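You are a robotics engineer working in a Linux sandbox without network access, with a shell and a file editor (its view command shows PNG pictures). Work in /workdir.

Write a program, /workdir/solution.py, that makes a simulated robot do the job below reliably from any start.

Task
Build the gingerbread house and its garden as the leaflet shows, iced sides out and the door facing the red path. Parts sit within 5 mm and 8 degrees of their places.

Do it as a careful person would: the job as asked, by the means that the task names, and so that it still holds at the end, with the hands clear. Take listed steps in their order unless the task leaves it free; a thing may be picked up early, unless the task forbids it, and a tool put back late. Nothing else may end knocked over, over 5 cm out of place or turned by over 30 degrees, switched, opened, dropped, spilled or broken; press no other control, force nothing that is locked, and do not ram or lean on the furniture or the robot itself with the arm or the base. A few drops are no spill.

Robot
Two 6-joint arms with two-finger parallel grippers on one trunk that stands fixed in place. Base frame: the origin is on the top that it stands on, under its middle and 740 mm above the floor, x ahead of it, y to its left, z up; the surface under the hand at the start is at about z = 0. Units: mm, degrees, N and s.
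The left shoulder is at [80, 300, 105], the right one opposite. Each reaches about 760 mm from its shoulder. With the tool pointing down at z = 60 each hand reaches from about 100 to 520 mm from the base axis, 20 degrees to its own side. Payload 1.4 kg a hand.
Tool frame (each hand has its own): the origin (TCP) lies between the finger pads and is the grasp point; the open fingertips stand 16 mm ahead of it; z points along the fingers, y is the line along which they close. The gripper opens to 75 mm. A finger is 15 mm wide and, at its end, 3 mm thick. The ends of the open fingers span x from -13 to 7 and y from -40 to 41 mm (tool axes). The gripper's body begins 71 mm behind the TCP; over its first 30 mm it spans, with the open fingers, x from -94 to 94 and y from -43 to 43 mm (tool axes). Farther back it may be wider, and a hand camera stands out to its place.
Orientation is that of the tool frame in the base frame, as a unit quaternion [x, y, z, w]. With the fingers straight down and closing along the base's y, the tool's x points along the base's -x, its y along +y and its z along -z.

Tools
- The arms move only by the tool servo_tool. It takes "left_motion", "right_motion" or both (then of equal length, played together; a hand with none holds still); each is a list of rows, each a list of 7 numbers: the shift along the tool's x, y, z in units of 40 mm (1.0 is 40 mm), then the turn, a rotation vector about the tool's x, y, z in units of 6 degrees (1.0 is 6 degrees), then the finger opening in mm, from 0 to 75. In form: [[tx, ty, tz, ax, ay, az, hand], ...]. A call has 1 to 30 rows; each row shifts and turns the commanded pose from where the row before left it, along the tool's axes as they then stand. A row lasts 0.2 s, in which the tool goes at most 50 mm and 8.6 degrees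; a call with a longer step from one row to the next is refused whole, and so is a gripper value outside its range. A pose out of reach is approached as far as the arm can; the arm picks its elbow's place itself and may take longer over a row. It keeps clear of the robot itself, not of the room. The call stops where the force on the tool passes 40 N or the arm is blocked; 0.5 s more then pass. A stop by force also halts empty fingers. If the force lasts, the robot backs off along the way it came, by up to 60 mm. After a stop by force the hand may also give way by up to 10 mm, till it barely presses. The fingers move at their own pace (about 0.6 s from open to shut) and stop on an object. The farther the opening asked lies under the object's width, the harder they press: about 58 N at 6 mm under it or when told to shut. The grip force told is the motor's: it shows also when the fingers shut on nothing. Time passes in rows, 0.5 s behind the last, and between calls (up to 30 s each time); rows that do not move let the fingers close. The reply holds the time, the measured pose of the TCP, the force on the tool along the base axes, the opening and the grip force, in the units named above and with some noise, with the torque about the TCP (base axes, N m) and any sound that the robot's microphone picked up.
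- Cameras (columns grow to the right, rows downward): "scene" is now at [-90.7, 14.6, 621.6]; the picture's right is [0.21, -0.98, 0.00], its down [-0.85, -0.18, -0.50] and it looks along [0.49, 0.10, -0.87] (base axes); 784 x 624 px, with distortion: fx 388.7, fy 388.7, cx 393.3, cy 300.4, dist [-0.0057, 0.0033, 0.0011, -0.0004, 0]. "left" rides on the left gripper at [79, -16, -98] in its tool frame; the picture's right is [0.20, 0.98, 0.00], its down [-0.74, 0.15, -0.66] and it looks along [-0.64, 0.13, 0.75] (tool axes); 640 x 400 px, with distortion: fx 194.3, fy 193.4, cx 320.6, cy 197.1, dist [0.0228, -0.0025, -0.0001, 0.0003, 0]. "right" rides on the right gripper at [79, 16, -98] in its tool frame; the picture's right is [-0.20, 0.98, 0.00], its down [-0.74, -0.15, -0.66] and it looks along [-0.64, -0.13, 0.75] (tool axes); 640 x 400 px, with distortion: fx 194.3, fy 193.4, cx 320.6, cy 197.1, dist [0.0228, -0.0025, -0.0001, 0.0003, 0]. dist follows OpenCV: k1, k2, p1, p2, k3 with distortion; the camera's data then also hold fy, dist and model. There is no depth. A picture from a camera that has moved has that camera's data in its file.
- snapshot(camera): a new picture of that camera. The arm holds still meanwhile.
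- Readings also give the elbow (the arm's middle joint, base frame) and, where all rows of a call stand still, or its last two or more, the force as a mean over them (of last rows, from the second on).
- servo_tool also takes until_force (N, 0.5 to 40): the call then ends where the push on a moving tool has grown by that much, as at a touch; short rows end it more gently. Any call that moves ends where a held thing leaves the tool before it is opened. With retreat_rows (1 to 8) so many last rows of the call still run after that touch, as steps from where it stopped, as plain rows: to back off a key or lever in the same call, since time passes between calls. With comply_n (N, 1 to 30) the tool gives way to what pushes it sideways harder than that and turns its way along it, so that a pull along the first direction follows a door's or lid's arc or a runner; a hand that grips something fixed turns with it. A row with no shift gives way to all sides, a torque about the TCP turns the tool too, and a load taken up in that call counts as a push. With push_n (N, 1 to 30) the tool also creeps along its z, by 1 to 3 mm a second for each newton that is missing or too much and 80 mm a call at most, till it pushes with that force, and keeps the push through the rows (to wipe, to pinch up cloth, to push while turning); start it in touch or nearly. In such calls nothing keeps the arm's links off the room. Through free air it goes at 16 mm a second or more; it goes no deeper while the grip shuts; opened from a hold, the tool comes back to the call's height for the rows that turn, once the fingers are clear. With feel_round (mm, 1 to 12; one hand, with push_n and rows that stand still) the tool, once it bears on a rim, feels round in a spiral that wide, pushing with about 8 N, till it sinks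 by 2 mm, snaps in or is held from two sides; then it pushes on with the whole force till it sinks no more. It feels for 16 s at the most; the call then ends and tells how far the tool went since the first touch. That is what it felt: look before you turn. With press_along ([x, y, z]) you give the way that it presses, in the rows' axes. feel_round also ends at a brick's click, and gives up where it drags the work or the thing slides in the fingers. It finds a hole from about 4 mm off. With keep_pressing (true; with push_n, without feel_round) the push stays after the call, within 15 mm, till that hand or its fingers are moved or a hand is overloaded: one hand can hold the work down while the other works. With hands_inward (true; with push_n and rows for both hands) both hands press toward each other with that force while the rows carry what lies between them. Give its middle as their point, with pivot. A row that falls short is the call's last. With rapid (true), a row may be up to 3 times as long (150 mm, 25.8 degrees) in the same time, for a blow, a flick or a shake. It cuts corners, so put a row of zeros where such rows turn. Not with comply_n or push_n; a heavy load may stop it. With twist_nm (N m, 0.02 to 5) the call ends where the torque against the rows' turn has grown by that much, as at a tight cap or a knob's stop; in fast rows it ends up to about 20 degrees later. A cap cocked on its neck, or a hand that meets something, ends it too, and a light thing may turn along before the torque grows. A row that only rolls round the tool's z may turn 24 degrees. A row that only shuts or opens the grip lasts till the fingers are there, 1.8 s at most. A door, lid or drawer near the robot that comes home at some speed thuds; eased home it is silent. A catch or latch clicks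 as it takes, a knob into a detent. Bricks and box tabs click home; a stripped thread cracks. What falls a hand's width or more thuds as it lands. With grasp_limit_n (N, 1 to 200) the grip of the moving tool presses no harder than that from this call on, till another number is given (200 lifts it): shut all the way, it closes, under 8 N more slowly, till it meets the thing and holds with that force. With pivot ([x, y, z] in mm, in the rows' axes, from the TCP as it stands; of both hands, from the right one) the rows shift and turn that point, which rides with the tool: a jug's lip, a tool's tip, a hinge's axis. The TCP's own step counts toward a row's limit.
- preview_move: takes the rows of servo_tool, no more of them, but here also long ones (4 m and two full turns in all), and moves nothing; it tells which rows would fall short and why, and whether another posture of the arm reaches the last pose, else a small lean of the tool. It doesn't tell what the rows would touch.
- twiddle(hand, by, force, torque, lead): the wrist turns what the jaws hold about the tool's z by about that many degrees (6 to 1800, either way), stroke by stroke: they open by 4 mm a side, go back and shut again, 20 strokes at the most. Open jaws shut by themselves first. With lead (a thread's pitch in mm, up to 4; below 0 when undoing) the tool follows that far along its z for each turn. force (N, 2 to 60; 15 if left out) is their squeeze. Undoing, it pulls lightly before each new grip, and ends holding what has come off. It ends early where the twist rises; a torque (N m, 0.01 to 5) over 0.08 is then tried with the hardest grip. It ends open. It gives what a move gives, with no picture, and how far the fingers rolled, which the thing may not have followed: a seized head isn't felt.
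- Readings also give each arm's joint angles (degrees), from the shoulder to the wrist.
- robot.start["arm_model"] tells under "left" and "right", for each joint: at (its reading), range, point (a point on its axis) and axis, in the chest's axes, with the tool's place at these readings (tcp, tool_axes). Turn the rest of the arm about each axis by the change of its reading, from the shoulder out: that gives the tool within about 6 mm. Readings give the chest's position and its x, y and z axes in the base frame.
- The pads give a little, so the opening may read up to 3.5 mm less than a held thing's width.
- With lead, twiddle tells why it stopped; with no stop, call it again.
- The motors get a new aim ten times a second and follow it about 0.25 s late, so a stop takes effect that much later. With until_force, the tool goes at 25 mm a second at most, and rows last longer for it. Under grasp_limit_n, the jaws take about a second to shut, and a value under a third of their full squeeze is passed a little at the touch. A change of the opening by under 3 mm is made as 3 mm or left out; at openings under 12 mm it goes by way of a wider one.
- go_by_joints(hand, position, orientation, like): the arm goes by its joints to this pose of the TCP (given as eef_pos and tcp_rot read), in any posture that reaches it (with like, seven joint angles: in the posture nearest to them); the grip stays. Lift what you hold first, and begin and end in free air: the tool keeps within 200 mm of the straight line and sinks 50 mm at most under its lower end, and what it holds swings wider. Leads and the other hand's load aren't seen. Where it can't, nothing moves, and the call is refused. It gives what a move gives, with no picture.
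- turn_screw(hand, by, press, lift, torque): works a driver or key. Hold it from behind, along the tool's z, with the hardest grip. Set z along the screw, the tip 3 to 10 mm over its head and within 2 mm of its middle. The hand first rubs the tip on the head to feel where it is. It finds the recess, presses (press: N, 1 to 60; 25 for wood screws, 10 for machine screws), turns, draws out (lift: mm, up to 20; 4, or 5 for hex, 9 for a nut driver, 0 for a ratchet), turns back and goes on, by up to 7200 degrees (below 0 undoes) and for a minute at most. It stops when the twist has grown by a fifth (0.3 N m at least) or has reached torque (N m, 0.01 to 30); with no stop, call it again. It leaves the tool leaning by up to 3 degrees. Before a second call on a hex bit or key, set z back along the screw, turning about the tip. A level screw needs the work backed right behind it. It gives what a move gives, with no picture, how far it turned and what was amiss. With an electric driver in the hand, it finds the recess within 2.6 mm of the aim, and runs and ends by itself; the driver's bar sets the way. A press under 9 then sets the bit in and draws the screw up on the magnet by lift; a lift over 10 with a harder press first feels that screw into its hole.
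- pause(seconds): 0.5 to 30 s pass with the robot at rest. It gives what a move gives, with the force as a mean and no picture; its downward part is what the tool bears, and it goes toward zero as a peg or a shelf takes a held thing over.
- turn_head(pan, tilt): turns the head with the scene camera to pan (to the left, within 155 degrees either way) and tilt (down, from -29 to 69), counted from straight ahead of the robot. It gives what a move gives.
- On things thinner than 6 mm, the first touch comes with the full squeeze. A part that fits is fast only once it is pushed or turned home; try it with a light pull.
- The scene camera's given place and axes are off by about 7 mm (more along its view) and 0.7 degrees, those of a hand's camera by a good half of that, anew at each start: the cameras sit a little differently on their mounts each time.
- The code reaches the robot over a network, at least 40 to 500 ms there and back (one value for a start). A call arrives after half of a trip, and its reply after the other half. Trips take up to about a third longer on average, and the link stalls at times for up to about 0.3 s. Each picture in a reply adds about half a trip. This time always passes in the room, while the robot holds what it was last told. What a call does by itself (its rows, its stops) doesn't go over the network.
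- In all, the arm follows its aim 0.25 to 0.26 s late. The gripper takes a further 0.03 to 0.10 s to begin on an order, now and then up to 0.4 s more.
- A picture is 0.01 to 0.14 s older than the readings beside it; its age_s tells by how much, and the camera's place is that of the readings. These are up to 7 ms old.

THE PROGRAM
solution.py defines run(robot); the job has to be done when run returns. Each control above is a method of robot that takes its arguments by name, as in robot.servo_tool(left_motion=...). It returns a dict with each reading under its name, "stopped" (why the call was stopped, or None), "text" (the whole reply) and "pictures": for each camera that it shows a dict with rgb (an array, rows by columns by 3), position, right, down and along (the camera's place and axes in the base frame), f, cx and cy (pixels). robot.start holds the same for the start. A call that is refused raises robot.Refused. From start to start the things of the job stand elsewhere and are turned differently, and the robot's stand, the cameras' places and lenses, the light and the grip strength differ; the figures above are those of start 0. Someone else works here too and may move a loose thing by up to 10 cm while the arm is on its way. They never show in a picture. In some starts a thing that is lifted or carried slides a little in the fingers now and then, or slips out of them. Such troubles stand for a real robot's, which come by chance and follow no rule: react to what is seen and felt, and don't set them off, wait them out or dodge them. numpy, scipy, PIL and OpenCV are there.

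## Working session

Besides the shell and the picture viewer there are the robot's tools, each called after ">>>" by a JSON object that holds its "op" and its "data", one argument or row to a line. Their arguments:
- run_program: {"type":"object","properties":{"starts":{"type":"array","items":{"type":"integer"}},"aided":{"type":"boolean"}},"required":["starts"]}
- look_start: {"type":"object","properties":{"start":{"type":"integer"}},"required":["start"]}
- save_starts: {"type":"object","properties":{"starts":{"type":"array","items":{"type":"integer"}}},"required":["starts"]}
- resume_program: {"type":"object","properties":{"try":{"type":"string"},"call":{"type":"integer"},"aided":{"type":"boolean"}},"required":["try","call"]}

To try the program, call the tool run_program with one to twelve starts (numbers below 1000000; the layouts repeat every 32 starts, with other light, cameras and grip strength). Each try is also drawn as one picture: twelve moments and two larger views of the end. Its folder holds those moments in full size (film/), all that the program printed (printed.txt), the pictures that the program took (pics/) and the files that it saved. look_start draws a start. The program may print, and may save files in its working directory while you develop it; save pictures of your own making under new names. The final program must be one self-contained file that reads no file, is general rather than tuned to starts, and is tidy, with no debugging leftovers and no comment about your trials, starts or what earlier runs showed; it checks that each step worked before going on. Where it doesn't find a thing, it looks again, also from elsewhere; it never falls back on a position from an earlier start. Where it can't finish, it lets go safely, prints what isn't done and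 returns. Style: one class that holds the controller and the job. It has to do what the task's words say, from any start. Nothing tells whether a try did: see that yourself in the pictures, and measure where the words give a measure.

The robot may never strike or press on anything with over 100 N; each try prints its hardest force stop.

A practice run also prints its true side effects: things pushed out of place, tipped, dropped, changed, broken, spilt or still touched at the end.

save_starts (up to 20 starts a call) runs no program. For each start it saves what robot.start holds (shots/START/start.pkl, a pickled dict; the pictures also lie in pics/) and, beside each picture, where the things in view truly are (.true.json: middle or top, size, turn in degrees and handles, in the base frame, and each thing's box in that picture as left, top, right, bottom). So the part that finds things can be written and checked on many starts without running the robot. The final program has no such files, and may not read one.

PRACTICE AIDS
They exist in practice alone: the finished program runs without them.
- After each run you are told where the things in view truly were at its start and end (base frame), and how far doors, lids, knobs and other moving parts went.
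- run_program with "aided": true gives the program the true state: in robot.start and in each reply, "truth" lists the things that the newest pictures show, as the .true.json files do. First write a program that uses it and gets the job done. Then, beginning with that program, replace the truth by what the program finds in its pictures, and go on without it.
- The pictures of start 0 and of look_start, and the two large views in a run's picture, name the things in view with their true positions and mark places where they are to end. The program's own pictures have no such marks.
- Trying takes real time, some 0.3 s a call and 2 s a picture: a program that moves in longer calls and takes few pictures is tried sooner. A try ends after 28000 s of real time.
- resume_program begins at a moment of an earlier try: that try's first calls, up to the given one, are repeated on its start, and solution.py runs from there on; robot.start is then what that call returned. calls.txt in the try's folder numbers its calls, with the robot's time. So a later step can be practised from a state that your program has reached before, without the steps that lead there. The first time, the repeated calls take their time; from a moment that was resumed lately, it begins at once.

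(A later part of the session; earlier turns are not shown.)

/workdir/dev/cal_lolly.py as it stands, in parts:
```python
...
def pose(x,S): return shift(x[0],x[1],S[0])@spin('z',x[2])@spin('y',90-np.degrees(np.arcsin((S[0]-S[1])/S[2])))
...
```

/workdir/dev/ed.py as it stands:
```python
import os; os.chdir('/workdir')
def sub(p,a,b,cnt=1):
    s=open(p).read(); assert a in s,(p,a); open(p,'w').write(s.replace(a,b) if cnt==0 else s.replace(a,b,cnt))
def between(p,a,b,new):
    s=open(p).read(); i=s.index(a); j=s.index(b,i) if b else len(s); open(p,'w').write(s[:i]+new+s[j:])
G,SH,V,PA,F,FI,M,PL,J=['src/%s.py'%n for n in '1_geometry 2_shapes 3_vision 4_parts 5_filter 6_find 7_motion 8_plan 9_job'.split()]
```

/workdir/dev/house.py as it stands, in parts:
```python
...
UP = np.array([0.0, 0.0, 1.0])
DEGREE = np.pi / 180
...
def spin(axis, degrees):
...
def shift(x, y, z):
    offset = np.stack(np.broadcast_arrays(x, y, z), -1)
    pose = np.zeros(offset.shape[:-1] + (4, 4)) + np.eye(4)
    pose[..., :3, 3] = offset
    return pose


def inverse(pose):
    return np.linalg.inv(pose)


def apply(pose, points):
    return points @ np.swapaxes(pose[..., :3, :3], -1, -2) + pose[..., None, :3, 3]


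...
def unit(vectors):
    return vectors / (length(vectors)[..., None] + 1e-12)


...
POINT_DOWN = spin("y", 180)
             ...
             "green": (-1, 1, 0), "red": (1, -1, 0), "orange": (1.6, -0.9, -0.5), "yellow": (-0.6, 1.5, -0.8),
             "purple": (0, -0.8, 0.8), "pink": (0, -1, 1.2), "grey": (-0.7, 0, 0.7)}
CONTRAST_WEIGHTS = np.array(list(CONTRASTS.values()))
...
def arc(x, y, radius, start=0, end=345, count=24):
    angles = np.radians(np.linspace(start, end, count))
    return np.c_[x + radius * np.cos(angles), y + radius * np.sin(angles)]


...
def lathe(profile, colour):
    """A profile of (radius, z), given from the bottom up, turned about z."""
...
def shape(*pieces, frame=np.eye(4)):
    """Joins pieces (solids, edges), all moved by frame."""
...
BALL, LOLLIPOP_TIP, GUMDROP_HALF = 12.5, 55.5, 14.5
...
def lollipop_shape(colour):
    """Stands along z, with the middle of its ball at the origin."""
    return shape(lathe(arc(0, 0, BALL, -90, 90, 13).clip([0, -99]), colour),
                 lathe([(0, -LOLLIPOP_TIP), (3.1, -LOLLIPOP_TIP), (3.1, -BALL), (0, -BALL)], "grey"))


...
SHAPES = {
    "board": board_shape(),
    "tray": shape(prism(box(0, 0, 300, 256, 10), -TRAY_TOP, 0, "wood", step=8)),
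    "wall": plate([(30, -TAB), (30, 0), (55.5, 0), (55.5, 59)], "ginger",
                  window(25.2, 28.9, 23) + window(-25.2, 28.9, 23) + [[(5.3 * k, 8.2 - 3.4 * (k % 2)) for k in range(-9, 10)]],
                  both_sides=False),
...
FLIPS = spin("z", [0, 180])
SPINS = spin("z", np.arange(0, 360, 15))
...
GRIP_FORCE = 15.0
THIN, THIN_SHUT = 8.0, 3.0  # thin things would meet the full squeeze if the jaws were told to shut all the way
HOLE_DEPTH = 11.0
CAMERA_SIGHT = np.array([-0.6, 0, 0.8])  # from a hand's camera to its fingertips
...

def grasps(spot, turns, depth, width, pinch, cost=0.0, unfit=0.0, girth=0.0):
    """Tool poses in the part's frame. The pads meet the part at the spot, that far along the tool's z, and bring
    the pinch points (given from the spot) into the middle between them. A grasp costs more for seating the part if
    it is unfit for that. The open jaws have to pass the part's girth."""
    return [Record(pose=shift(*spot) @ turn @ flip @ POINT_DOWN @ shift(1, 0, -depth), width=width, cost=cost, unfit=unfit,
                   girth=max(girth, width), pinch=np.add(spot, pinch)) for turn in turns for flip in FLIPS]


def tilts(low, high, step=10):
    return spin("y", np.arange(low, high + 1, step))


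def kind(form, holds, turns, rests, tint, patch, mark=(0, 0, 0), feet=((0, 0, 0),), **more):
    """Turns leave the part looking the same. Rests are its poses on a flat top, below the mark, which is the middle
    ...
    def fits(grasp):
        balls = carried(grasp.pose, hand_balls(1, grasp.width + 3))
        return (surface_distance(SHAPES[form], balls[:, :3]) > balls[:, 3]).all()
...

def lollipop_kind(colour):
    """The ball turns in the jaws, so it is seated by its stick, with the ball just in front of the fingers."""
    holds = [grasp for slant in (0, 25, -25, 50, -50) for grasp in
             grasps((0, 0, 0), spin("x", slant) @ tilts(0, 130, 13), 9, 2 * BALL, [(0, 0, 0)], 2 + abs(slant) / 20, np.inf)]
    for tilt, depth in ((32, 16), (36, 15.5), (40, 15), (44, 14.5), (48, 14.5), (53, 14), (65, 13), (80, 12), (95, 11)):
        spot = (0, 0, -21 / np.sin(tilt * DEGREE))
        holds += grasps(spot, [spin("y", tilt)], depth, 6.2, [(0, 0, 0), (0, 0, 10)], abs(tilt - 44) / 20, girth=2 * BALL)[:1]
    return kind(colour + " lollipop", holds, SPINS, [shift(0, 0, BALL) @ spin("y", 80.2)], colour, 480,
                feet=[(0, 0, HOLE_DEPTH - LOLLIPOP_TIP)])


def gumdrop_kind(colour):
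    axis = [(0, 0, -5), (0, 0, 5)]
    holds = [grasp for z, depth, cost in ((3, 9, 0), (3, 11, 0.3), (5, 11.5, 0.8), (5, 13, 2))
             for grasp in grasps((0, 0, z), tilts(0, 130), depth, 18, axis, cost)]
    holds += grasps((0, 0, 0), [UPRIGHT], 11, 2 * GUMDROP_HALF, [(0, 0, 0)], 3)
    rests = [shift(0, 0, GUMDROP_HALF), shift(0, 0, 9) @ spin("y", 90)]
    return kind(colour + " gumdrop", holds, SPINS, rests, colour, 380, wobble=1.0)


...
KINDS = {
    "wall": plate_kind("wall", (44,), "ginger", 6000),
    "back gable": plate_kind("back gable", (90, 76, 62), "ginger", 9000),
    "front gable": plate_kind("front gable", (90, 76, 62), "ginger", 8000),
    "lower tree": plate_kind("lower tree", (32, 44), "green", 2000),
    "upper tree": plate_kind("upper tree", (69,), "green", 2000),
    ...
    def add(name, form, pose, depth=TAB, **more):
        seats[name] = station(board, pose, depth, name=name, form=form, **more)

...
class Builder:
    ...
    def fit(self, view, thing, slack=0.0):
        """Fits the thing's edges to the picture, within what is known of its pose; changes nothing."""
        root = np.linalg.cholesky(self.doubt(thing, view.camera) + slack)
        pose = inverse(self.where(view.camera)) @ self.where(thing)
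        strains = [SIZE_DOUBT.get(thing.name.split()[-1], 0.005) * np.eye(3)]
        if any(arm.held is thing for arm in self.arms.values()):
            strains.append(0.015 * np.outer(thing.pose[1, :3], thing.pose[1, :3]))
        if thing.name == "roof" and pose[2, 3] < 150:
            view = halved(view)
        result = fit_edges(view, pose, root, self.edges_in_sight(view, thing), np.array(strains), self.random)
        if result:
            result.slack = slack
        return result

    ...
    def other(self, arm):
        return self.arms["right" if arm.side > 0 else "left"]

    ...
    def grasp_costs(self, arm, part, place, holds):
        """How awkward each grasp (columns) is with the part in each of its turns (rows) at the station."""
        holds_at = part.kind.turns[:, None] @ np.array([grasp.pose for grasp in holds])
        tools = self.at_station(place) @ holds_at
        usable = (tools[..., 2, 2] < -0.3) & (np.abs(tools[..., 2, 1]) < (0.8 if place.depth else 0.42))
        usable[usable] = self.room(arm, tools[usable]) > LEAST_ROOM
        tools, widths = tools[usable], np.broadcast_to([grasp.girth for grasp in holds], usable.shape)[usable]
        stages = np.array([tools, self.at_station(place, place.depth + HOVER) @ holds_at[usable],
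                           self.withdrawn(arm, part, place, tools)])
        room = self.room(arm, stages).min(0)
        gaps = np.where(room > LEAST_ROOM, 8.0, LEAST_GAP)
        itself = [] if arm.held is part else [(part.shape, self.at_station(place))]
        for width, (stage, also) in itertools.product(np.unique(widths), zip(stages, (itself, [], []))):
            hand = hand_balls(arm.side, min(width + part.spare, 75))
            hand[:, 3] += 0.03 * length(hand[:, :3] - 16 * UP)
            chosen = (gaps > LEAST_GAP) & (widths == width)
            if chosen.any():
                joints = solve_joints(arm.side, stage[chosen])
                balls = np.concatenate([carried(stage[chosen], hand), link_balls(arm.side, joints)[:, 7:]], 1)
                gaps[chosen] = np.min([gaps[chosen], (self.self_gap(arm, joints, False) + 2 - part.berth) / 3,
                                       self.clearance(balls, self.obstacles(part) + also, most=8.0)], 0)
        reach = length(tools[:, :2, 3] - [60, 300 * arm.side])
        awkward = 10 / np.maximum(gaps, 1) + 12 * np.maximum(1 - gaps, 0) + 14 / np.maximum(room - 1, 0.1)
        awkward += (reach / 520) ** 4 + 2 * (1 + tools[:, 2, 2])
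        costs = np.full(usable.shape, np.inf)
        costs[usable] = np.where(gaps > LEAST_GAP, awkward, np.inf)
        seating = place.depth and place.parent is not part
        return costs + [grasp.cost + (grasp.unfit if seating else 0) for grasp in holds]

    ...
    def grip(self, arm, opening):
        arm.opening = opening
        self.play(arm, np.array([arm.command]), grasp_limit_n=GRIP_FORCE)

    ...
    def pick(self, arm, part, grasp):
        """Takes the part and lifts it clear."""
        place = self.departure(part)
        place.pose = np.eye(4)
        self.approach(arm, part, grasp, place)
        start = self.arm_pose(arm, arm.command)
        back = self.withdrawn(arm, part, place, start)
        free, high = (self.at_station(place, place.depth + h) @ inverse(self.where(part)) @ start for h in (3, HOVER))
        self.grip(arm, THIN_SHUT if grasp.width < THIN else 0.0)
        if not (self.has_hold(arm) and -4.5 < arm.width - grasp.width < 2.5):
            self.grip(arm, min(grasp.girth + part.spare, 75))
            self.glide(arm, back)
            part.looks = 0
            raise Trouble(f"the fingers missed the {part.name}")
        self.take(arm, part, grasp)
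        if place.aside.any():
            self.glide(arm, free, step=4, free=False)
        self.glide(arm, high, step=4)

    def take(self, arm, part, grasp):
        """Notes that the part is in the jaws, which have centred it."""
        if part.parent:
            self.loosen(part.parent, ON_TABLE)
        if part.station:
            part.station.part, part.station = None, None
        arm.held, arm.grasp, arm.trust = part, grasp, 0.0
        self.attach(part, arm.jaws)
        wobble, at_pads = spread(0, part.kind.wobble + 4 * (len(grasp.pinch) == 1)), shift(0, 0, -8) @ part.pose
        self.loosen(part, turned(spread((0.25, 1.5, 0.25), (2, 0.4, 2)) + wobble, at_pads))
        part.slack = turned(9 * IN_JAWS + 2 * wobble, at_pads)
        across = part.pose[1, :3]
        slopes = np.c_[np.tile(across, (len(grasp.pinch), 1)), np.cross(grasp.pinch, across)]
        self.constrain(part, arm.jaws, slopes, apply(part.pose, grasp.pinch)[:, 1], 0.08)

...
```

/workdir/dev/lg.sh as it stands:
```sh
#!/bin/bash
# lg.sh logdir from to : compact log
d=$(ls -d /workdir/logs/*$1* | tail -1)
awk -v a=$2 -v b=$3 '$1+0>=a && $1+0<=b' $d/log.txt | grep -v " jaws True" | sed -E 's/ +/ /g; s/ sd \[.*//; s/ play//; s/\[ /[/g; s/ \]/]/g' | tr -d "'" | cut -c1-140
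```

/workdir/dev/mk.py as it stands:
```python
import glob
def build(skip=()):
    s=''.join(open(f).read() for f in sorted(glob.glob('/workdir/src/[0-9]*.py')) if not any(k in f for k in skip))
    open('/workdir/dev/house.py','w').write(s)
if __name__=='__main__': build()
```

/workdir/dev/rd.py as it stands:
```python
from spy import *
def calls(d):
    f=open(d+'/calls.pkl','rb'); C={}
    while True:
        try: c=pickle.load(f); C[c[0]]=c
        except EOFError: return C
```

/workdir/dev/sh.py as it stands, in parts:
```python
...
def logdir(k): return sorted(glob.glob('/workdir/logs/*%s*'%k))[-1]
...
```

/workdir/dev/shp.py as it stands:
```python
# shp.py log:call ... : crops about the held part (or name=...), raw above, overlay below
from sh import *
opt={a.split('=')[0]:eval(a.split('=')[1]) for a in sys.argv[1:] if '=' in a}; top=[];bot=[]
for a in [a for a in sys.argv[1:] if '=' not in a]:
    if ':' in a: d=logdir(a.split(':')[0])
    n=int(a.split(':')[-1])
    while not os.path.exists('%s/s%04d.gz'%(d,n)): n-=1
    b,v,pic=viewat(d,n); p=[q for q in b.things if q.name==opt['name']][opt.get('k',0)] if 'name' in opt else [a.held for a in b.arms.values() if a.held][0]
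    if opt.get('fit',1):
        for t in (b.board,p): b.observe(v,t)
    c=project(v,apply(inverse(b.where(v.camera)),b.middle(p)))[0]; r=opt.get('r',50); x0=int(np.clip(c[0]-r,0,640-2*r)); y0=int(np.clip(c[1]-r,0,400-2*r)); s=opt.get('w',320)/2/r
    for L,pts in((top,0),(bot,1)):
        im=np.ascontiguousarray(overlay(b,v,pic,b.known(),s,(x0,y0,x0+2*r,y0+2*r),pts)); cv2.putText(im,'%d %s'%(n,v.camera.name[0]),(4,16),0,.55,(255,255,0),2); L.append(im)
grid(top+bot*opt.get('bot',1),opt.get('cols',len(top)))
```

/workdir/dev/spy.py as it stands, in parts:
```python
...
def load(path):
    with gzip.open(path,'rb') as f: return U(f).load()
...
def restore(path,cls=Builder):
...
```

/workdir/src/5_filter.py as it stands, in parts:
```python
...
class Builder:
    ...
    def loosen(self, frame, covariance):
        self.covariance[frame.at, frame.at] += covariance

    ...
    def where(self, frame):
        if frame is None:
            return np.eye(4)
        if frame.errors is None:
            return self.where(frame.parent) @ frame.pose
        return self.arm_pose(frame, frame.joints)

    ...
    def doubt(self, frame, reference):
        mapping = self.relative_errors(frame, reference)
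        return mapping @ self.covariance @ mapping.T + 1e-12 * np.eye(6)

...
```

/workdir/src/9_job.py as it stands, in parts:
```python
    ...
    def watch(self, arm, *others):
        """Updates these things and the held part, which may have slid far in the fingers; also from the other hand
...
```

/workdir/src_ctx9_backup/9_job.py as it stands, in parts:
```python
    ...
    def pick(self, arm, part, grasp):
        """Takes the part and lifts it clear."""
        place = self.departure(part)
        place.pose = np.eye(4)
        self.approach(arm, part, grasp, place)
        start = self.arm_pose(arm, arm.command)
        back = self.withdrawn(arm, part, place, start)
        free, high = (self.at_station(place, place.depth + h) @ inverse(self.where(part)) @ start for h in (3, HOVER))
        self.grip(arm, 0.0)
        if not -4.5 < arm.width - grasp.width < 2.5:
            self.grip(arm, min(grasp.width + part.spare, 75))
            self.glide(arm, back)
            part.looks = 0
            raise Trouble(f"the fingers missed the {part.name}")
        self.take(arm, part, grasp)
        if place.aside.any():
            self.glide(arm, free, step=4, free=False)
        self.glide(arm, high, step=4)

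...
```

```bash
cd /workdir/dev; python shp.py 9472:601 9472:612 9472:618 9472:630 9472:636 r=70 w=300; ./lg.sh 9472 596 640 | cut -c1-170 | grep -v board
```

```text
 596 travel reaches right 15 at [386.3 -101.2 179.2] lag [0.1 -2.5 2.6] F [-2.3 -0.6 -0.8] w 39.8 
 597 see left red lollipop True [n97 q0.54 e13 b-1,0,0, n96 q0.68 e25 b-2,0,0] d [-0.7 1.4 0.1 -11.9 -7.2 2.1]
 598 see right red lollipop False [n54 q0.44 e-2 b0,0,0, n59 q0.46 e2 b0,0,0] d [0. -0. -0. -0. 0. 0.]
 599 settle glide left 16 at [365.4 -11.8 93.9] lag [0.3 -0.5 0.4] F [0.2 -0.5 -0.4] w 20.6 
 600 see left red lollipop True [n96 q0.73 e30 b-1,0,1, n92 q0.75 e31 b-1,0,1] d [-0.7 1.3 1.2 -0.1 -0.2 -0.2]
 601 see right red lollipop False [n48 q0.40 e-4 b0,0,1, n50 q0.42 e0 b1,0,0] d [0. -0. -0. 0. 0. -0.]
 602 settle glide left 9 at [366.3 -13.6 94.1] lag [0.8 -0.2 1.2] F [-1.3 0.3 -0.1] w 20.6 
 603 see left red lollipop True [n95 q0.74 e31 b-1,0,1, n94 q0.73 e30 b-1,0,1] d [-0.1 0.2 0.2 -0.2 -0.1 -0.2]
 604 see right red lollipop False [n45 q0.37 e-5 b-0,-1,0, n49 q0.46 e2 b0,0,0] d [0. -0. 0. 0. 0. 0.]
 605 settle glide left 9 at [366.7 -14. 92.9] lag [1. -0.4 0.2] F [-1.5 1.5 -1.2] w 20.6 
 605 height [16.2] of 11 [1.8 -1.1 16.2 -0.2 -0.2 -0.]
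 606 press_home insert left 5 at [366. -14. 86.2] lag [0.1 -0.7 5.9] F [0. 0.5 0.9] w 20.6 
 607 settle glide left 9 at [365.8 -14.6 85.1] lag [0.6 -1.9 4.1] F [-1.4 1.8 -1.4] w 20.6 
 608 see left red lollipop True [n96 q0.72 e30 b-1,0,1, n88 q0.72 e28 b-1,0,0] d [-0.2 0.1 0.2 -0.3 -0.5 -0.9]
 609 see right red lollipop False [n44 q0.42 e-4 b0,-0,0, n45 q0.45 e1 b1,0,0] d [0. 0. 0. 0. 0. -0.]
 609 height [11.6] of 11 [-1.3 3.9 9.7 15.7 6.2 -3.6]
 610 settle glide left 18 at [366.3 -13.2 85.3] lag [-0.6 0.8 -1.5] F [1. 0. -0.4] w 20.6 
 611 see left red lollipop True [n88 q0.69 e23 b-1,-1,0, n87 q0.68 e23 b-1,-1,0] d [1. -0.4 1. -17.5 -7.2 5.5]
 612 see right red lollipop False [n58 q0.38 e-2 b1,0,0, n57 q0.41 e0 b0,1,0] d [0. -0. -0. 0. 0. -0.]
 613 settle glide left 19 at [369.7 -17.8 92.5] lag [0.3 -1.1 1.9] F [-1.2 0.1 -0.7] w 20.6 
 614 see left red lollipop True [n90 q0.73 e28 b-1,-1,0, n88 q0.76 e31 b-1,-1,1] d [0. -0.1 0.3 -0.2 0. 1.1]
 615 see right red lollipop False [n42 q0.30 e-5 b-1,-1,0, n44 q0.45 e2 b1,0,0] d [0. 0. 0. 0. 0. -0.]
 616 settle glide left 9 at [368.7 -17.1 90.9] lag [-0.3 0.1 0.1] F [0.7 -0.6 -1.] w 20.6 
 617 see left red lollipop True [n89 q0.72 e28 b-1,-0,1, n93 q0.71 e28 b-1,-0,1] d [0.1 -0.1 -0. 0. 0. -0.7]
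 618 see right red lollipop False [n43 q0.32 e-5 b1,1,0, n52 q0.42 e1 b0,0,0] d [0. 0. 0. 0. 0. -0.]
 619 settle glide left 9 at [368.9 -16.9 89.3] lag [0. 0.2 -1.5] F [0.3 0.5 0.4] w 20.6 
 620 see left red lollipop True [n90 q0.73 e29 b-1,-0,1, n94 q0.76 e32 b-1,-0,1] d [0.1 -0.1 -0. 0.2 0.1 0.4]
 621 see right red lollipop False [n43 q0.38 e-3 b1,1,0, n49 q0.48 e3 b0,0,0] d [0. -0. 0. -0. 0. -0.]
 622 settle glide left 9 at [368.8 -16.9 89.9] lag [-0.1 0.1 -0.9] F [0.8 -0.7 -1.1] w 20.6 
 622 height [15.] of 11 [0.7 -0.5 15. 0.3 0.1 -0.]
 623 press_home insert left 5 at [368.9 -16.6 84.9] lag [0.4 -0.1 5.9] F [-1.1 0.9 -0.2] w 20.6 
 624 settle glide left 9 at [369.1 -18.3 84.3] lag [0.9 -2.2 5.2] F [-0.5 0.4 0.9] w 20.6 
 625 see left red lollipop True [n92 q0.74 e30 b-1,-1,1, n85 q0.73 e28 b-1,-1,1] d [0.1 -0.2 -0. 0.4 0.2 -1.2]
 626 see right red lollipop False [n41 q0.37 e-3 b-0,-0,0] d [0. -0. -0. 0. -0. 0.]
 626 height [9.9] of 11 [2.2 -1.8 9.9 -0.4 -0.4 -1.3]
 627 settle glide left 11 at [367.2 -15.3 89.9] lag [-0.6 0.6 -0.7] F [-1.3 0.3 -2.3] w 20.6 
 628 see left red lollipop True [n91 q0.74 e30 b-1,-0,0, n91 q0.75 e31 b-1,-0,1] d [0. -0.1 -0.1 -0.1 -0.1 -0.6]
 629 see right red lollipop False [n42 q0.36 e-4 b1,1,0, n47 q0.43 e1 b0,0,0] d [0. 0. 0. 0. -0. -0.]
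 630 settle glide left 9 at [367.9 -16.6 92.1] lag [-0.5 -0.1 1.3] F [0.8 0.7 0.7] w 20.6 
 631 see left red lollipop True [n90 q0.72 e28 b-1,-0,0, n85 q0.72 e27 b-1,-0,0] d [0.1 -0.1 -0.1 0.1 0.1 -0.3]
 632 see right red lollipop False [n43 q0.35 e-7 b1,1,0, n51 q0.42 e0 b0,0,0] d [0. 0. 0. -0. 0. -0.]
 633 settle glide left 9 at [368.4 -17. 92.] lag [0.1 -0.7 1.1] F [0.7 -0.9 0.8] w 20.6 
 634 see left red lollipop True [n90 q0.75 e30 b-1,-0,1, n95 q0.73 e31 b-1,-0,1] d [0.1 -0.1 -0.1 0.2 0.1 -0.]
 635 see right red lollipop False [n43 q0.30 e-6 b1,0,0, n48 q0.41 e-0 b1,1,0] d [0. -0. -0. 0. -0. -0.]
 636 settle glide left 9 at [366.9 -15.1 89.8] lag [-1.2 1. -1.2] F [0.5 0. -1.7] w 20.6 
 637 see left red lollipop True [n93 q0.70 e27 b-0,-1,0, n95 q0.69 e27 b-0,-1,1] d [0.1 -0.3 -0.2 0.1 -0. -0.6]
 638 see right red lollipop False [n42 q0.34 e-6 b0,1,0, n48 q0.45 e2 b0,0,0] d [-0. -0. -0. -0. -0. -0.]
 639 settle glide left 9 at [367.2 -15.5 92.2] lag [-0.7 0.4 1.] F [-2.1 1.9 -1.7] w 20.6 
 639 height [17.] of 11 [-0. -0.3 17. 0.1 0.1 -0.1]
 640 press_home insert left 5 at [367.5 -15.4 84.1] lag [0.3 -0.1 6.] F [-3.5 2.4 -0.5] w 20.6 
```

View /tmp/v.png

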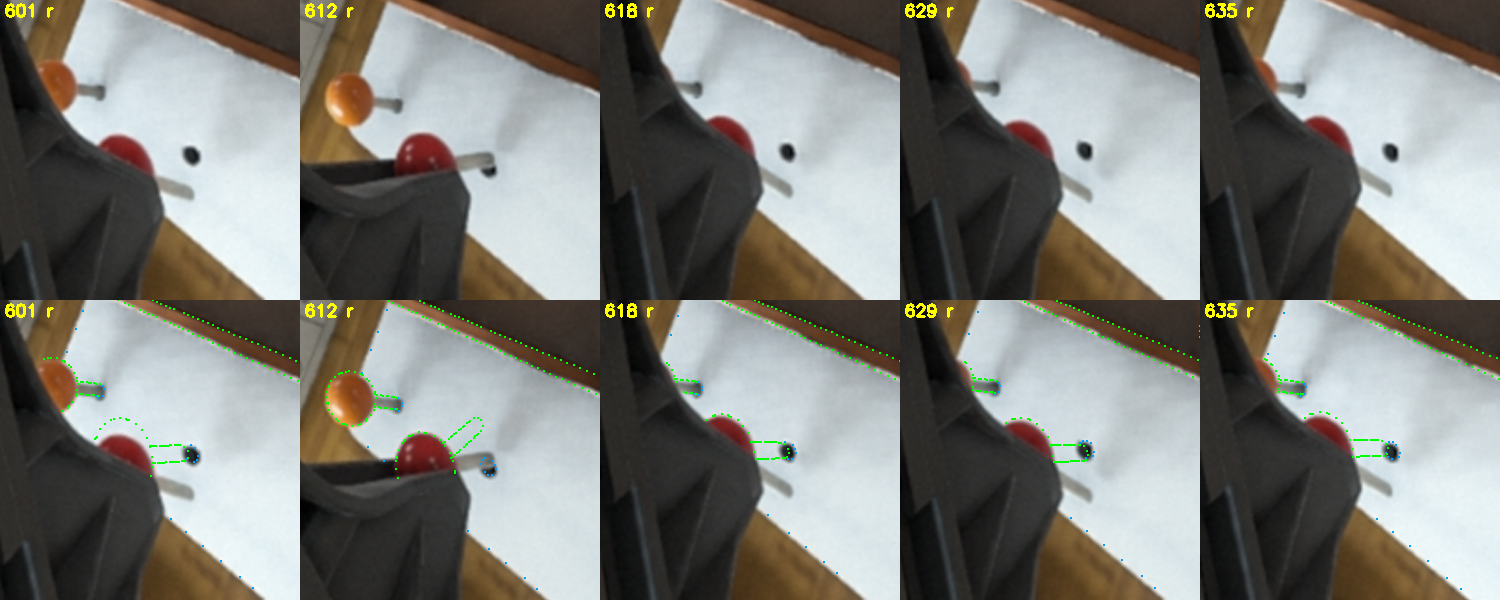

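```bash
cd /workdir/dev; python shp.py 9472:600 9472:608 9472:611 9472:620 9492:1608 r=70 w=300; cat sh.py
```

```text
# sh.py logid calls... : pictures with the model overlaid (after-fit state if available)
from rd import *
import glob
from lib import sheet
def logdir(k): return sorted(glob.glob('/workdir/logs/*%s*'%k))[-1]
def viewat(d,n,after=False):
    b=restore('%s/s%04d.gz'%(d,n)); pic=load('%s/p%04d.gz'%(d,n))
    class R:
        def snapshot(s,camera): return {'pictures':{camera:pic}}
    b.robot=R(); name=calls(d)[n][2]['camera']; v=b.take_view(b.scene if name=='scene' else b.arms[name].camera)
    return b,v,pic
def overlay(b,v,pic,things,s=2,crop=None,pts=True):
    im=cv2.resize(np.asarray(pic['rgb'],np.uint8),None,fx=s,fy=s,interpolation=cv2.INTER_CUBIC)
    for t in things if pts else ():
        pose=inverse(b.where(v.camera))@b.where(t); e=b.edges_in_sight(v,t)(pose)
        for p in project(v,apply(pose,e['point'])):
            x,y=np.round((p+.5)*s-.5).astype(int); im[max(y-1,0):y+1,max(x-1,0):x+1]=(0,255,0) if t is not b.board else (0,160,255)
    if crop: x0,y0,x1,y1=crop; im=im[int(y0*s):int(y1*s),int(x0*s):int(x1*s)]
    return im if v.camera is b.scene else im[::-1,::-1]
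def grid(ims,cols,path='/tmp/v.png'):
    h=max(i.shape[0] for i in ims); w=max(i.shape[1] for i in ims); G=np.zeros((h*((len(ims)-1)//cols+1),w*cols,3),np.uint8)
    for k,i in enumerate(ims): G[k//cols*h:k//cols*h+i.shape[0],k%cols*w:k%cols*w+i.shape[1]]=i
    cv2.imwrite(path,G[...,::-1])
if __name__=='__main__':
    d=logdir(sys.argv[1]); ims=[]; opt={a.split('=')[0]:eval(a.split('=')[1]) for a in sys.argv[2:] if '=' in a}
    for n in [int(a) for a in sys.argv[2:] if '=' not in a]:
        b,v,pic=viewat(d,n)
        if opt.get('fit',1):
            for t in [b.board]+[a.held for a in b.arms.values() if a.held]: b.observe(v,t)
        im=np.ascontiguousarray(overlay(b,v,pic,b.known(),opt.get('s',2),opt.get('crop',(200,80,440,260)),opt.get('pts',1))); cv2.putText(im,str(n),(4,16),0,.55,(255,255,0),2); ims.append(im)
    grid(ims,opt.get('cols',2))
```

View /tmp/v.png

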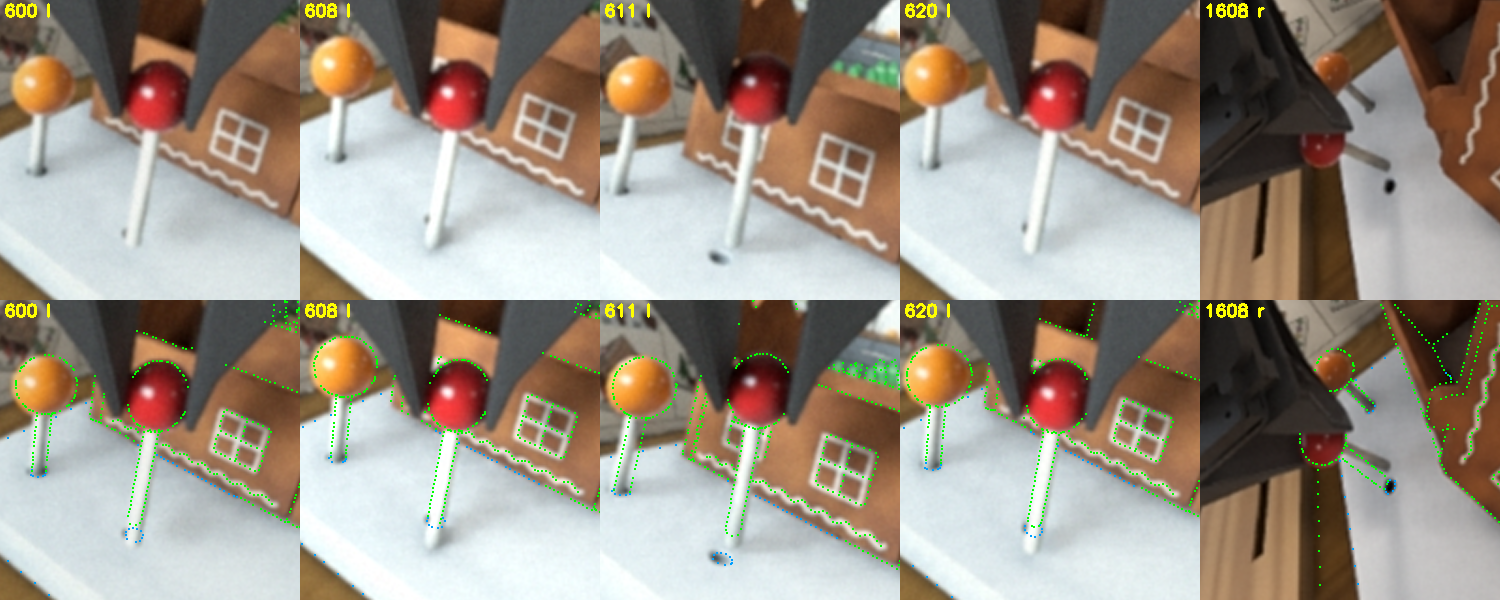

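```bash
cd /workdir/dev
python - <<'E'
from ed import *
sub(PA,"THIN, THIN_SHUT = 8.0, 3.0  # thin things would meet the full squeeze if the jaws were told to shut all the way\n","")
between(PA,"def grasps(","def tilts",'''def grasps(spot, turns, depth, width, pinch, cost=0.0, unfit=0.0):
    """Tool poses in the part's frame. The pads meet the part at the spot, that far along the tool's z, and bring
    the pinch points (given from the spot) into the middle between them. A grasp costs more for seating the part if
    it is unfit for that."""
    return [Record(pose=shift(*spot) @ turn @ flip @ POINT_DOWN @ shift(1, 0, -depth), width=width, cost=cost, unfit=unfit,
                   pinch=np.add(spot, pinch)) for turn in turns for flip in FLIPS]


''')
between(PA,"def lollipop_kind","def gumdrop_kind",'''def lollipop_kind(colour):
    """The stick would break in the jaws, so it is held by the ball, which should not hide the stick."""
    holds = [grasp for slant in (0, 20, -20, 40, -40, 55, -55) for depth, cost in ((7.5, 0), (11, 2.5)) for grasp in
             grasps((0, 0, 0), spin("x", slant) @ tilts(0, 130), depth, 2 * BALL, [(0, 0, 0)], cost + abs(slant) / 20)]
    for grasp in holds:
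        grasp.unfit = 6 * (-grasp.pose[2, :3] @ CAMERA_SIGHT > 0.87)
    return kind(colour + " lollipop", holds, SPINS, [shift(0, 0, BALL) @ spin("y", 80.2)], colour, 480,
                feet=[(0, 0, HOLE_DEPTH - LOLLIPOP_TIP)], wobble=4.0, tight=True, nudges=[(0, 0)] * 5)


''')
sub(J,"grasp.girth","grasp.width",0); sub(PL,"grasp.girth","grasp.width",0)
sub(J,"self.grip(arm, THIN_SHUT if grasp.width < THIN else 0.0)","self.grip(arm, 0.0)")
sub(J,"part.kind.wobble + 4 * (len(grasp.pinch) == 1)","part.kind.wobble")
sub(J,"(max(arm.grasp.width + 4, 12.5), arm.grasp.width","(max(arm.grasp.width + 4, 12.5), arm.grasp.width")
sub(SH,'"grey": (-0.7, 0, 0.7)','"grey": (-0.2, 0, 0.2)')
sub(SH,'''    return shape(lathe(arc(0, 0, BALL, -90, 90, 13).clip([0, -99]), colour),
                 lathe([(0, -LOLLIPOP_TIP), (3.1, -LOLLIPOP_TIP), (3.1, -BALL), (0, -BALL)], "grey"))''',
'''    return shape(lathe(arc(0, 0, BALL, -90, 90, 13).clip([0, -99]), colour), lathe([(3.1, -LOLLIPOP_TIP), (3.1, -BALL)], "grey"))''')
sub(FI,'''        if thing.name == "roof" and''','''        if "lollipop" in thing.name:  # One picture does not show how far the stick points toward the camera.
            strains.append(0.3 * np.outer(unit(inverse(pose)[:3, 3] * [1, 1, 0]), UP).T)
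        if thing.name == "roof" and''')
E
python mk.py; python - <<'E'
from house import *
s=SHAPES['red lollipop']; print(len(s.edges),s.low,s.high,len(s.hull)); print(len(KINDS['red lollipop'].grasps))
E
sed -n 1,30p rd.py; python - <<'E'
from sh import *
C=calls(logdir('9472')); print([t for t in C[605][3]['truth'] if 'lolli' in t['name'] or 'snow' in t['name']])
E
```

```text
1368 [-12.5        -12.5        -54.52272727] [12.5        12.5        12.39351821] 109
282
from spy import *
def calls(d):
    f=open(d+'/calls.pkl','rb'); C={}
    while True:
        try: c=pickle.load(f); C[c[0]]=c
        except EOFError: return C
[{'name': 'snow board', 'centre': [353.0, -136.0, 9.0], 'size': [276.0, 212.0, 18.0], 'yaw': -90.0, 'tilt': 0, 'foot_top_z': [0.0, 18.0]}, {'name': 'red lollipop', 'centre': [372.0, -21.0, 59.0], 'size': [25.0, 25.0, 68.0], 'yaw': -1.0, 'tilt': 10, 'foot_top_z': [23.0, 96.0]}]Traceback (most recent call last):
  File "<stdin>", line 31, in <module>
  File "/workdir/dev/ed.py", line 3, in sub
    s=open(p).read(); assert a in s,(p,a); open(p,'w').write(s.replace(a,b) if cnt==0 else s.replace(a,b,cnt))
                             ^^^^^^
AssertionError: ('src/6_find.py', '        if thing.name == "roof" and')
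```

```bash
cd /workdir/dev; python - <<'E'
from ed import *
sub(F,'''        if thing.name == "roof" and''','''        if "lollipop" in thing.name:  # One picture does not show how far the stick points toward the camera.
            tipping = np.outer(UP, unit(inverse(pose)[:3, 3] * [1, 1, 0]))
            strains.append(0.3 * (tipping - tipping.T))
        if thing.name == "roof" and''')
E
python mk.py
cat > lolfit.py <<'E'
# offline: refit held lollipop from logged (own, witness) picture pairs and compare with truth
from sh import *
def tr(C,n,name): return [t for t in C[n][3].get('truth') or [] if t['name']==name]
def check(k,most=8):
    d=logdir(k); C=calls(d); out=[]; last=-99
    for n in sorted(C):
        if n+1 not in C or C[n][1]!='snapshot' or C[n+1][1]!='snapshot' or C[n-1][1]!='servo_tool' or n<last+12 or not os.path.exists('%s/s%04d.gz'%(d,n)): continue
        b=restore('%s/s%04d.gz'%(d,n)); A=[a for a in b.arms.values() if a.held and 'lolli' in a.held.name]
        if not A or not b.other(A[0]).witness: continue
        a=A[0]; p=a.held; T=tr(C,n,p.name) or tr(C,n+1,p.name); B=tr(C,n,'snow board') or tr(C,n+1,'snow board')
        if not T or not B: continue
        last=n
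        class R:
            i=0
            def snapshot(s,camera):
                s.i+=1; return {'pictures':{camera:load('%s/p%04d.gz'%(d,n+(s.i-1)%2))}}
        b.robot=R(); Bp=shift(*B[0]['centre'])@shift(0,0,9)@spin('z',B[0]['yaw']+90)
        true=apply(inverse(Bp),np.array(T[0]['centre']))[0]+[.9,0,0]
        def est():
            E=inverse(b.where(b.board))@b.where(p); return apply(E,np.array([0,0,-21.5]))[0]-true,np.degrees(np.arccos(E[2,2]))
        e0=est(); b.loosen(p,p.slack); res=[]; ob=b.observe
        def observe(v,t):
            r=ob(v,t)
            if t is p: res.append(str(r)[0])
            return r
        b.observe=observe
        b.watch(a,b.board); e1=est(); b.watch(a,b.board); e2=est(); v=-p.pose[:3,2]
        print(k,n,a.name[0],'t%d'%T[0]['tilt'],'|',e0[0],'%.0f'%e0[1],'|',e1[0],'%.0f'%e1[1],'|',e2[0],'%.0f'%e2[1],''.join(res),'sd',(np.sqrt(np.diag(b.doubt(p,b.board)))[3:5]/DEGREE),'a%d'%np.degrees(np.arctan2(v[0],v[2])),flush=True)
        most-=1
        if not most: break
if __name__=='__main__':
    for k in sys.argv[1:]: check(k)
E
(python lolfit.py 9508 9486 9527 9448 9456 > /tmp/a.txt 2>&1 &  python lolfit.py 9472 9492 9500 9468 > /tmp/b.txt 2>&1; wait); cat /tmp/a.txt /tmp/b.txt | sed -E 's/ +/ /g'
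```

```text
9508 366 l t6 | [-1.1 0.6 -0.1] 0 | [0.7 0.2 0.2] 5 | [ 0.8 -0. 0.3] 5 TTTT sd [0.4 0.2] a57
9508 380 l t1 | [-0.1 -0.9 -0.1] 0 | [ 1.2 -0.7 -0.1] 2 | [ 1.2 -0.7 -0.1] 2 TTTT sd [0.5 0.3] a57
9508 472 r t3 | [ 0.7 0.5 -0.9] 0 | [0.2 0. 1.6] 3 | [0.2 0.1 1.9] 3 NTNT sd [3.9 2.5] a49
9508 486 r t2 | [ 0.9 0.5 -0. ] 1 | [0.7 0.3 2.1] 2 | [ 0.9 -0.2 2.2] 2 NTNT sd [4.5 3.3] a46
9486 307 l t4 | [-0.7 0.3 1.1] 0 | [-0.9 2. 0.7] 4 | [-1.3 2. 0.7] 4 TTTT sd [0.3 0.4] a58
9486 321 l t22 | [0.8 6.6 1.7] 0 | [-1. 1.5 0.3] 19 | [-1.4 1.3 0.2] 20 TTTT sd [0.4 0.4] a60
9486 554 l t5 | [-1.4 0. 0.9] 0 | [-0.8 1. -0.1] 5 | [-0.8 1. 0. ] 5 TTTT sd [0.3 0.4] a58
9486 567 l t4 | [ 0.5 -1.2 1.5] 1 | [-0.2 1. 0.8] 6 | [-0.2 1. 0.7] 6 TTTT sd [0.3 0.5] a58
9486 596 l t1 | [-0.6 -0.5 -0.2] 0 | [-1.9 0. 1.4] 1 | [-1.8 -0. 1.3] 1 TTTT sd [0.2 0.7] a19
9486 609 l t9 | [1.1 2.4 0.6] 0 | [-0.2 0.6 0.7] 8 | [-0.7 0.3 0.7] 9 TTTT sd [0.2 0.6] a24
9486 623 l t31 | [11.5 -1.2 -4.1] 2 | [ 5.6 -0.9 -2.8] 12 | [ 5. -0.9 -2.6] 13 TTTT sd [0.2 1. ] a20
9486 635 l t17 | [ 5.7 0.5 -0.9] 0 | [1. 1.4 0.9] 12 | [-0.4 0.3 0.3] 17 TTTT sd [0.4 1. ] a38
9527 368 r t4 | [ 0.9 -1.1 -0.2] 0 | [ 1.6 -1.3 -0. ] 3 | [ 1.8 -1.3 0. ] 3 TTTT sd [0.3 0.4] a48
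9527 382 r t1 | [ 1. 0. -0.4] 0 | [ 1.8 -0.9 -0.1] 2 | [ 1.8 -0.7 -0.1] 1 TTTT sd [0.3 0.5] a46
9527 405 r t1 | [ 2.2 -1.1 -0.5] 0 | [ 0.9 -1.6 0.6] 1 | [ 1. -1.6 0.5] 1 TTTT sd [0.4 0.4] a19
9527 479 r t2 | [ 1.4 -0.4 -0.3] 0 | [ 2.3 -0.8 -0.6] 2 | [ 2.2 -0.8 -0.6] 2 TTTT sd [0.3 0.4] a49
9448 301 l t4 | [-0. -0. 0.7] 0 | [0.1 0.7 0.2] 3 | [0.4 0.6 0.2] 3 TTTT sd [0.3 0.4] a58
9448 315 l t0 | [ 1. -0.3 1.2] 0 | [0.8 0.6 0.6] 0 | [0.9 0.6 0.7] 0 TTTT sd [0.3 0.4] a57
9448 350 r t12 | [ 1.3 2.6 -1.3] 0 | [0.3 2.3 0.4] 4 | [0.2 2.2 0.5] 5 TTTT sd [1.7 1. ] a-39
9448 364 r t11 | [-0.3 3.2 -1. ] 0 | [-0.1 2.4 -0.2] 4 | [-0. 2.3 -0.2] 5 TTTT sd [1.8 0.8] a-38
9448 377 r t12 | [-0.3 3.4 -1. ] 0 | [-0.7 3.2 -0.2] 1 | [-0.7 3.2 -0.2] 1 TTTT sd [1.7 0.9] a-41
9448 390 r t12 | [-0.8 3.8 -0.7] 1 | [-0.4 3.3 -1.1] 1 | [-0.4 3.3 -1.2] 1 TTTT sd [1.8 0.9] a-41
9448 403 r t13 | [-0.3 4.8 -0.8] 1 | [ 0.2 2.9 -2.7] 1 | [ 0.2 3. -2.8] 1 TTTF sd [2.7 0.9] a-42
9448 417 r t11 | [ 0.6 3.5 -0.3] 0 | [ 0.6 4.1 -0.5] 2 | [ 0.6 4.6 -0.4] 3 TTTT sd [3.6 0.4] a-37
9456 556 l t7 | [-0.1 1.5 0.7] 0 | [-2. 3. 0.3] 1 | [-2. 2.8 0.4] 1 TTTT sd [0.5 0.7] a61
9456 569 l t2 | [-0.3 2. 1.2] 0 | [-2.5 3.1 0.5] 5 | [-2.6 3.2 0.5] 5 TTTT sd [0.3 0.4] a67
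9456 582 l t5 | [-1.7 2.7 -0.3] 1 | [-4.1 3.4 -0.6] 4 | [-4.1 3.8 -0.5] 5 FTTT sd [0.4 0.5] a74
9456 594 l t4 | [-1.3 1.1 0.5] 0 | [-1.4 2.1 -0.1] 2 | [-1.4 2.1 0. ] 2 TTTT sd [0.4 0.5] a65
9456 607 l t7 | [-2.2 2.9 0.5] 1 | [-3.1 3. 0.4] 1 | [-4. 3.7 0.4] 4 TTTT sd [0.4 0.5] a75
9456 623 l t2 | [-1. 1.8 0.8] 1 | [-0.1 0.9 0.9] 1 | [-0.2 1.2 0.9] 0 TTTT sd [0.5 0.8] a65
9456 637 l t15 | [ 6.3 -2.2 1.2] 0 | [ 2.8 -1.2 0.1] 8 | [ 2.6 -0.5 0.2] 10 FTFT sd [5.2 0.8] a64
9456 808 l t1 | [ 1.2 0.9 -0. ] 0 | [0.1 1.4 0.2] 2 | [0.3 1.3 0. ] 2 TTTT sd [0.7 0.9] a27
9472 394 r t2 | [ 0.3 -0.4 0.3] 0 | [ 0.5 -0.4 0.5] 1 | [ 0.5 -0.5 0.6] 0 TFTT sd [0.3 0.7] a19
9472 408 r t2 | [ 2.2 -0.3 -0.2] 0 | [ 2. 0.3 -0.5] 1 | [ 2.1 0.3 -0.7] 1 TFTF sd [2.4 6. ] a20
9472 441 r t6 | [5.2 0.2 0.8] 0 | [-0.4 0.7 0.5] 6 | [-0.3 0.5 0.5] 6 TTTT sd [0.3 0.4] a60
9472 454 r t2 | [1. 0.8 0.4] 1 | [ 0. -0.1 0.5] 1 | [ 0.1 -0. 0.6] 1 TTTT sd [0.3 0.6] a60
9472 477 r t12 | [ 6.4 4.2 -3.3] 0 | [1.6 0.8 0.2] 8 | [1.6 0.7 0.2] 8 TTTT sd [0.4 0.5] a13
9472 491 r t7 | [2.9 0.9 1.1] 0 | [1.1 2. 0.9] 4 | [0.9 2.2 0.9] 5 TTTT sd [0.3 0.3] a14
9472 505 r t6 | [2.9 0.9 0.8] 1 | [1.2 1.8 0.4] 4 | [1.1 1.9 0.3] 4 TTTF sd [0.4 0.4] a13
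9472 517 r t7 | [3.2 0.7 0.8] 0 | [ 1.1 1.1 -0.3] 5 | [ 1. 1.4 -0.2] 5 TTTT sd [0.3 0.3] a14
9492 319 l t3 | [ 1.4 -1.8 0.4] 0 | [0.9 1.1 0.2] 3 | [1. 1. 0.6] 3 TTTT sd [0.3 0.4] a59
9492 333 l t3 | [-1.6 -0.5 1.7] 0 | [0.9 0.3 1.1] 2 | [1. 0.2 1.2] 3 TTTT sd [0.3 0.4] a63
9492 346 l t2 | [-1.3 0. 2.4] 0 | [0.7 0.4 1.3] 3 | [0.7 0.5 1.3] 3 TTTT sd [0.2 0.3] a66
9492 360 l t6 | [-2.4 2.1 1.5] 1 | [0.3 1. 1.1] 6 | [0.3 1.1 1.1] 6 TTTT sd [0.2 0.3] a69
9492 372 l t3 | [-2. 0.2 1. ] 0 | [0.2 0.5 0.7] 3 | [0.3 0.5 0.7] 3 TTTT sd [0.2 0.3] a69
9492 385 l t2 | [-1.4 1.5 1.1] 0 | [-1.3 2. 0.4] 1 | [-1.2 1.8 0.4] 1 TTTT sd [0.4 0.6] a73
9492 399 l t3 | [ 1.9 -1.8 1.6] 0 | [0.3 1. 1. ] 6 | [0.4 1. 1. ] 6 TTTT sd [0.5 0.6] a72
9492 412 l t8 | [ 3. -2.5 1.4] 0 | [-0.8 1.3 0.6] 10 | [-0.8 1.2 0.6] 10 TTTT sd [0.4 0.5] a73
9500 336 l t4 | [-0.8 0.7 0.3] 0 | [-1.7 1.6 0.4] 3 | [-1.9 1.6 0.4] 3 TTTT sd [0.3 0.3] a59
9500 350 l t2 | [0.6 0.3 1.3] 0 | [-1.5 2.4 0.5] 4 | [-1.3 1.4 0.4] 3 TTTT sd [0.3 0.4] a59
9500 364 l t12 | [ 4.5 -0.5 0.1] 1 | [ 4.8 -0.3 -0.2] 5 | [ 4.8 -0.6 -0.3] 5 TTTT sd [0.4 0.7] a48
9500 376 l t30 | [12. -0. -1.1] 0 | [ 0.1 2.6 -0.4] 27 | [-0.6 1.7 0.1] 29 TTTT sd [0.4 0.4] a64
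9500 489 l t3 | [ 0.2 1.3 -0.3] 0 | [-1.2 1.9 -0.3] 2 | [-1.1 1.9 -0.3] 2 TTTT sd [0.6 0.4] a49
9500 502 l t6 | [ 2. -1.6 1.9] 0 | [-0.5 1.7 -0. ] 6 | [-1.2 1.1 -0.2] 6 TTTT sd [0.4 0.3] a50
9500 516 l t2 | [ 0.5 0.2 -0.3] 0 | [-0.8 1.2 0.7] 2 | [-0.7 1.5 -0.4] 2 TTTT sd [0.6 0.5] a51
9468 349 l t4 | [-1.1 -0.2 0.6] 0 | [0.4 0.7 0.1] 4 | [0.3 0.6 0.1] 4 TTTT sd [0.3 0.4] a48
9468 362 l t6 | [-2.5 1.2 0.9] 0 | [-0.1 1.1 0. ] 5 | [0.2 0.9 0.1] 6 TTTT sd [0.3 0.5] a52
9468 376 l t3 | [-0.6 1.6 0.9] 2 | [0.6 1.1 0.4] 3 | [0.6 0.9 0.5] 3 TTTT sd [0.3 0.6] a56
9468 389 l t6 | [-2.7 2.2 0.9] 0 | [-0. 0.5 -0.2] 5 | [ 0.3 0.3 -0.2] 6 TTTT sd [0.2 0.4] a58
9468 403 l t3 | [-0.8 0.6 0.8] 2 | [-0.3 0.6 0.4] 3 | [-0.2 0.5 0.4] 3 TTTT sd [0.3 0.6] a63
9468 505 l t2 | [-1.2 1.5 1. ] 0 | [-0.3 2.2 1. ] 2 | [-0.4 1.6 1. ] 2 TTTT sd [0.4 0.3] a48
9468 519 l t7 | [1.4 0.5 1.1] 0 | [0.1 2.8 0.6] 7 | [0. 2.8 0.7] 7 TTTT sd [0.5 0.5] a51
9468 533 l t11 | [ 2.7 -0.4 0. ] 1 | [-0.7 0.8 0.4] 10 | [-0.5 1.3 0.5] 10 TTTT sd [0.4 0.4] a55
```

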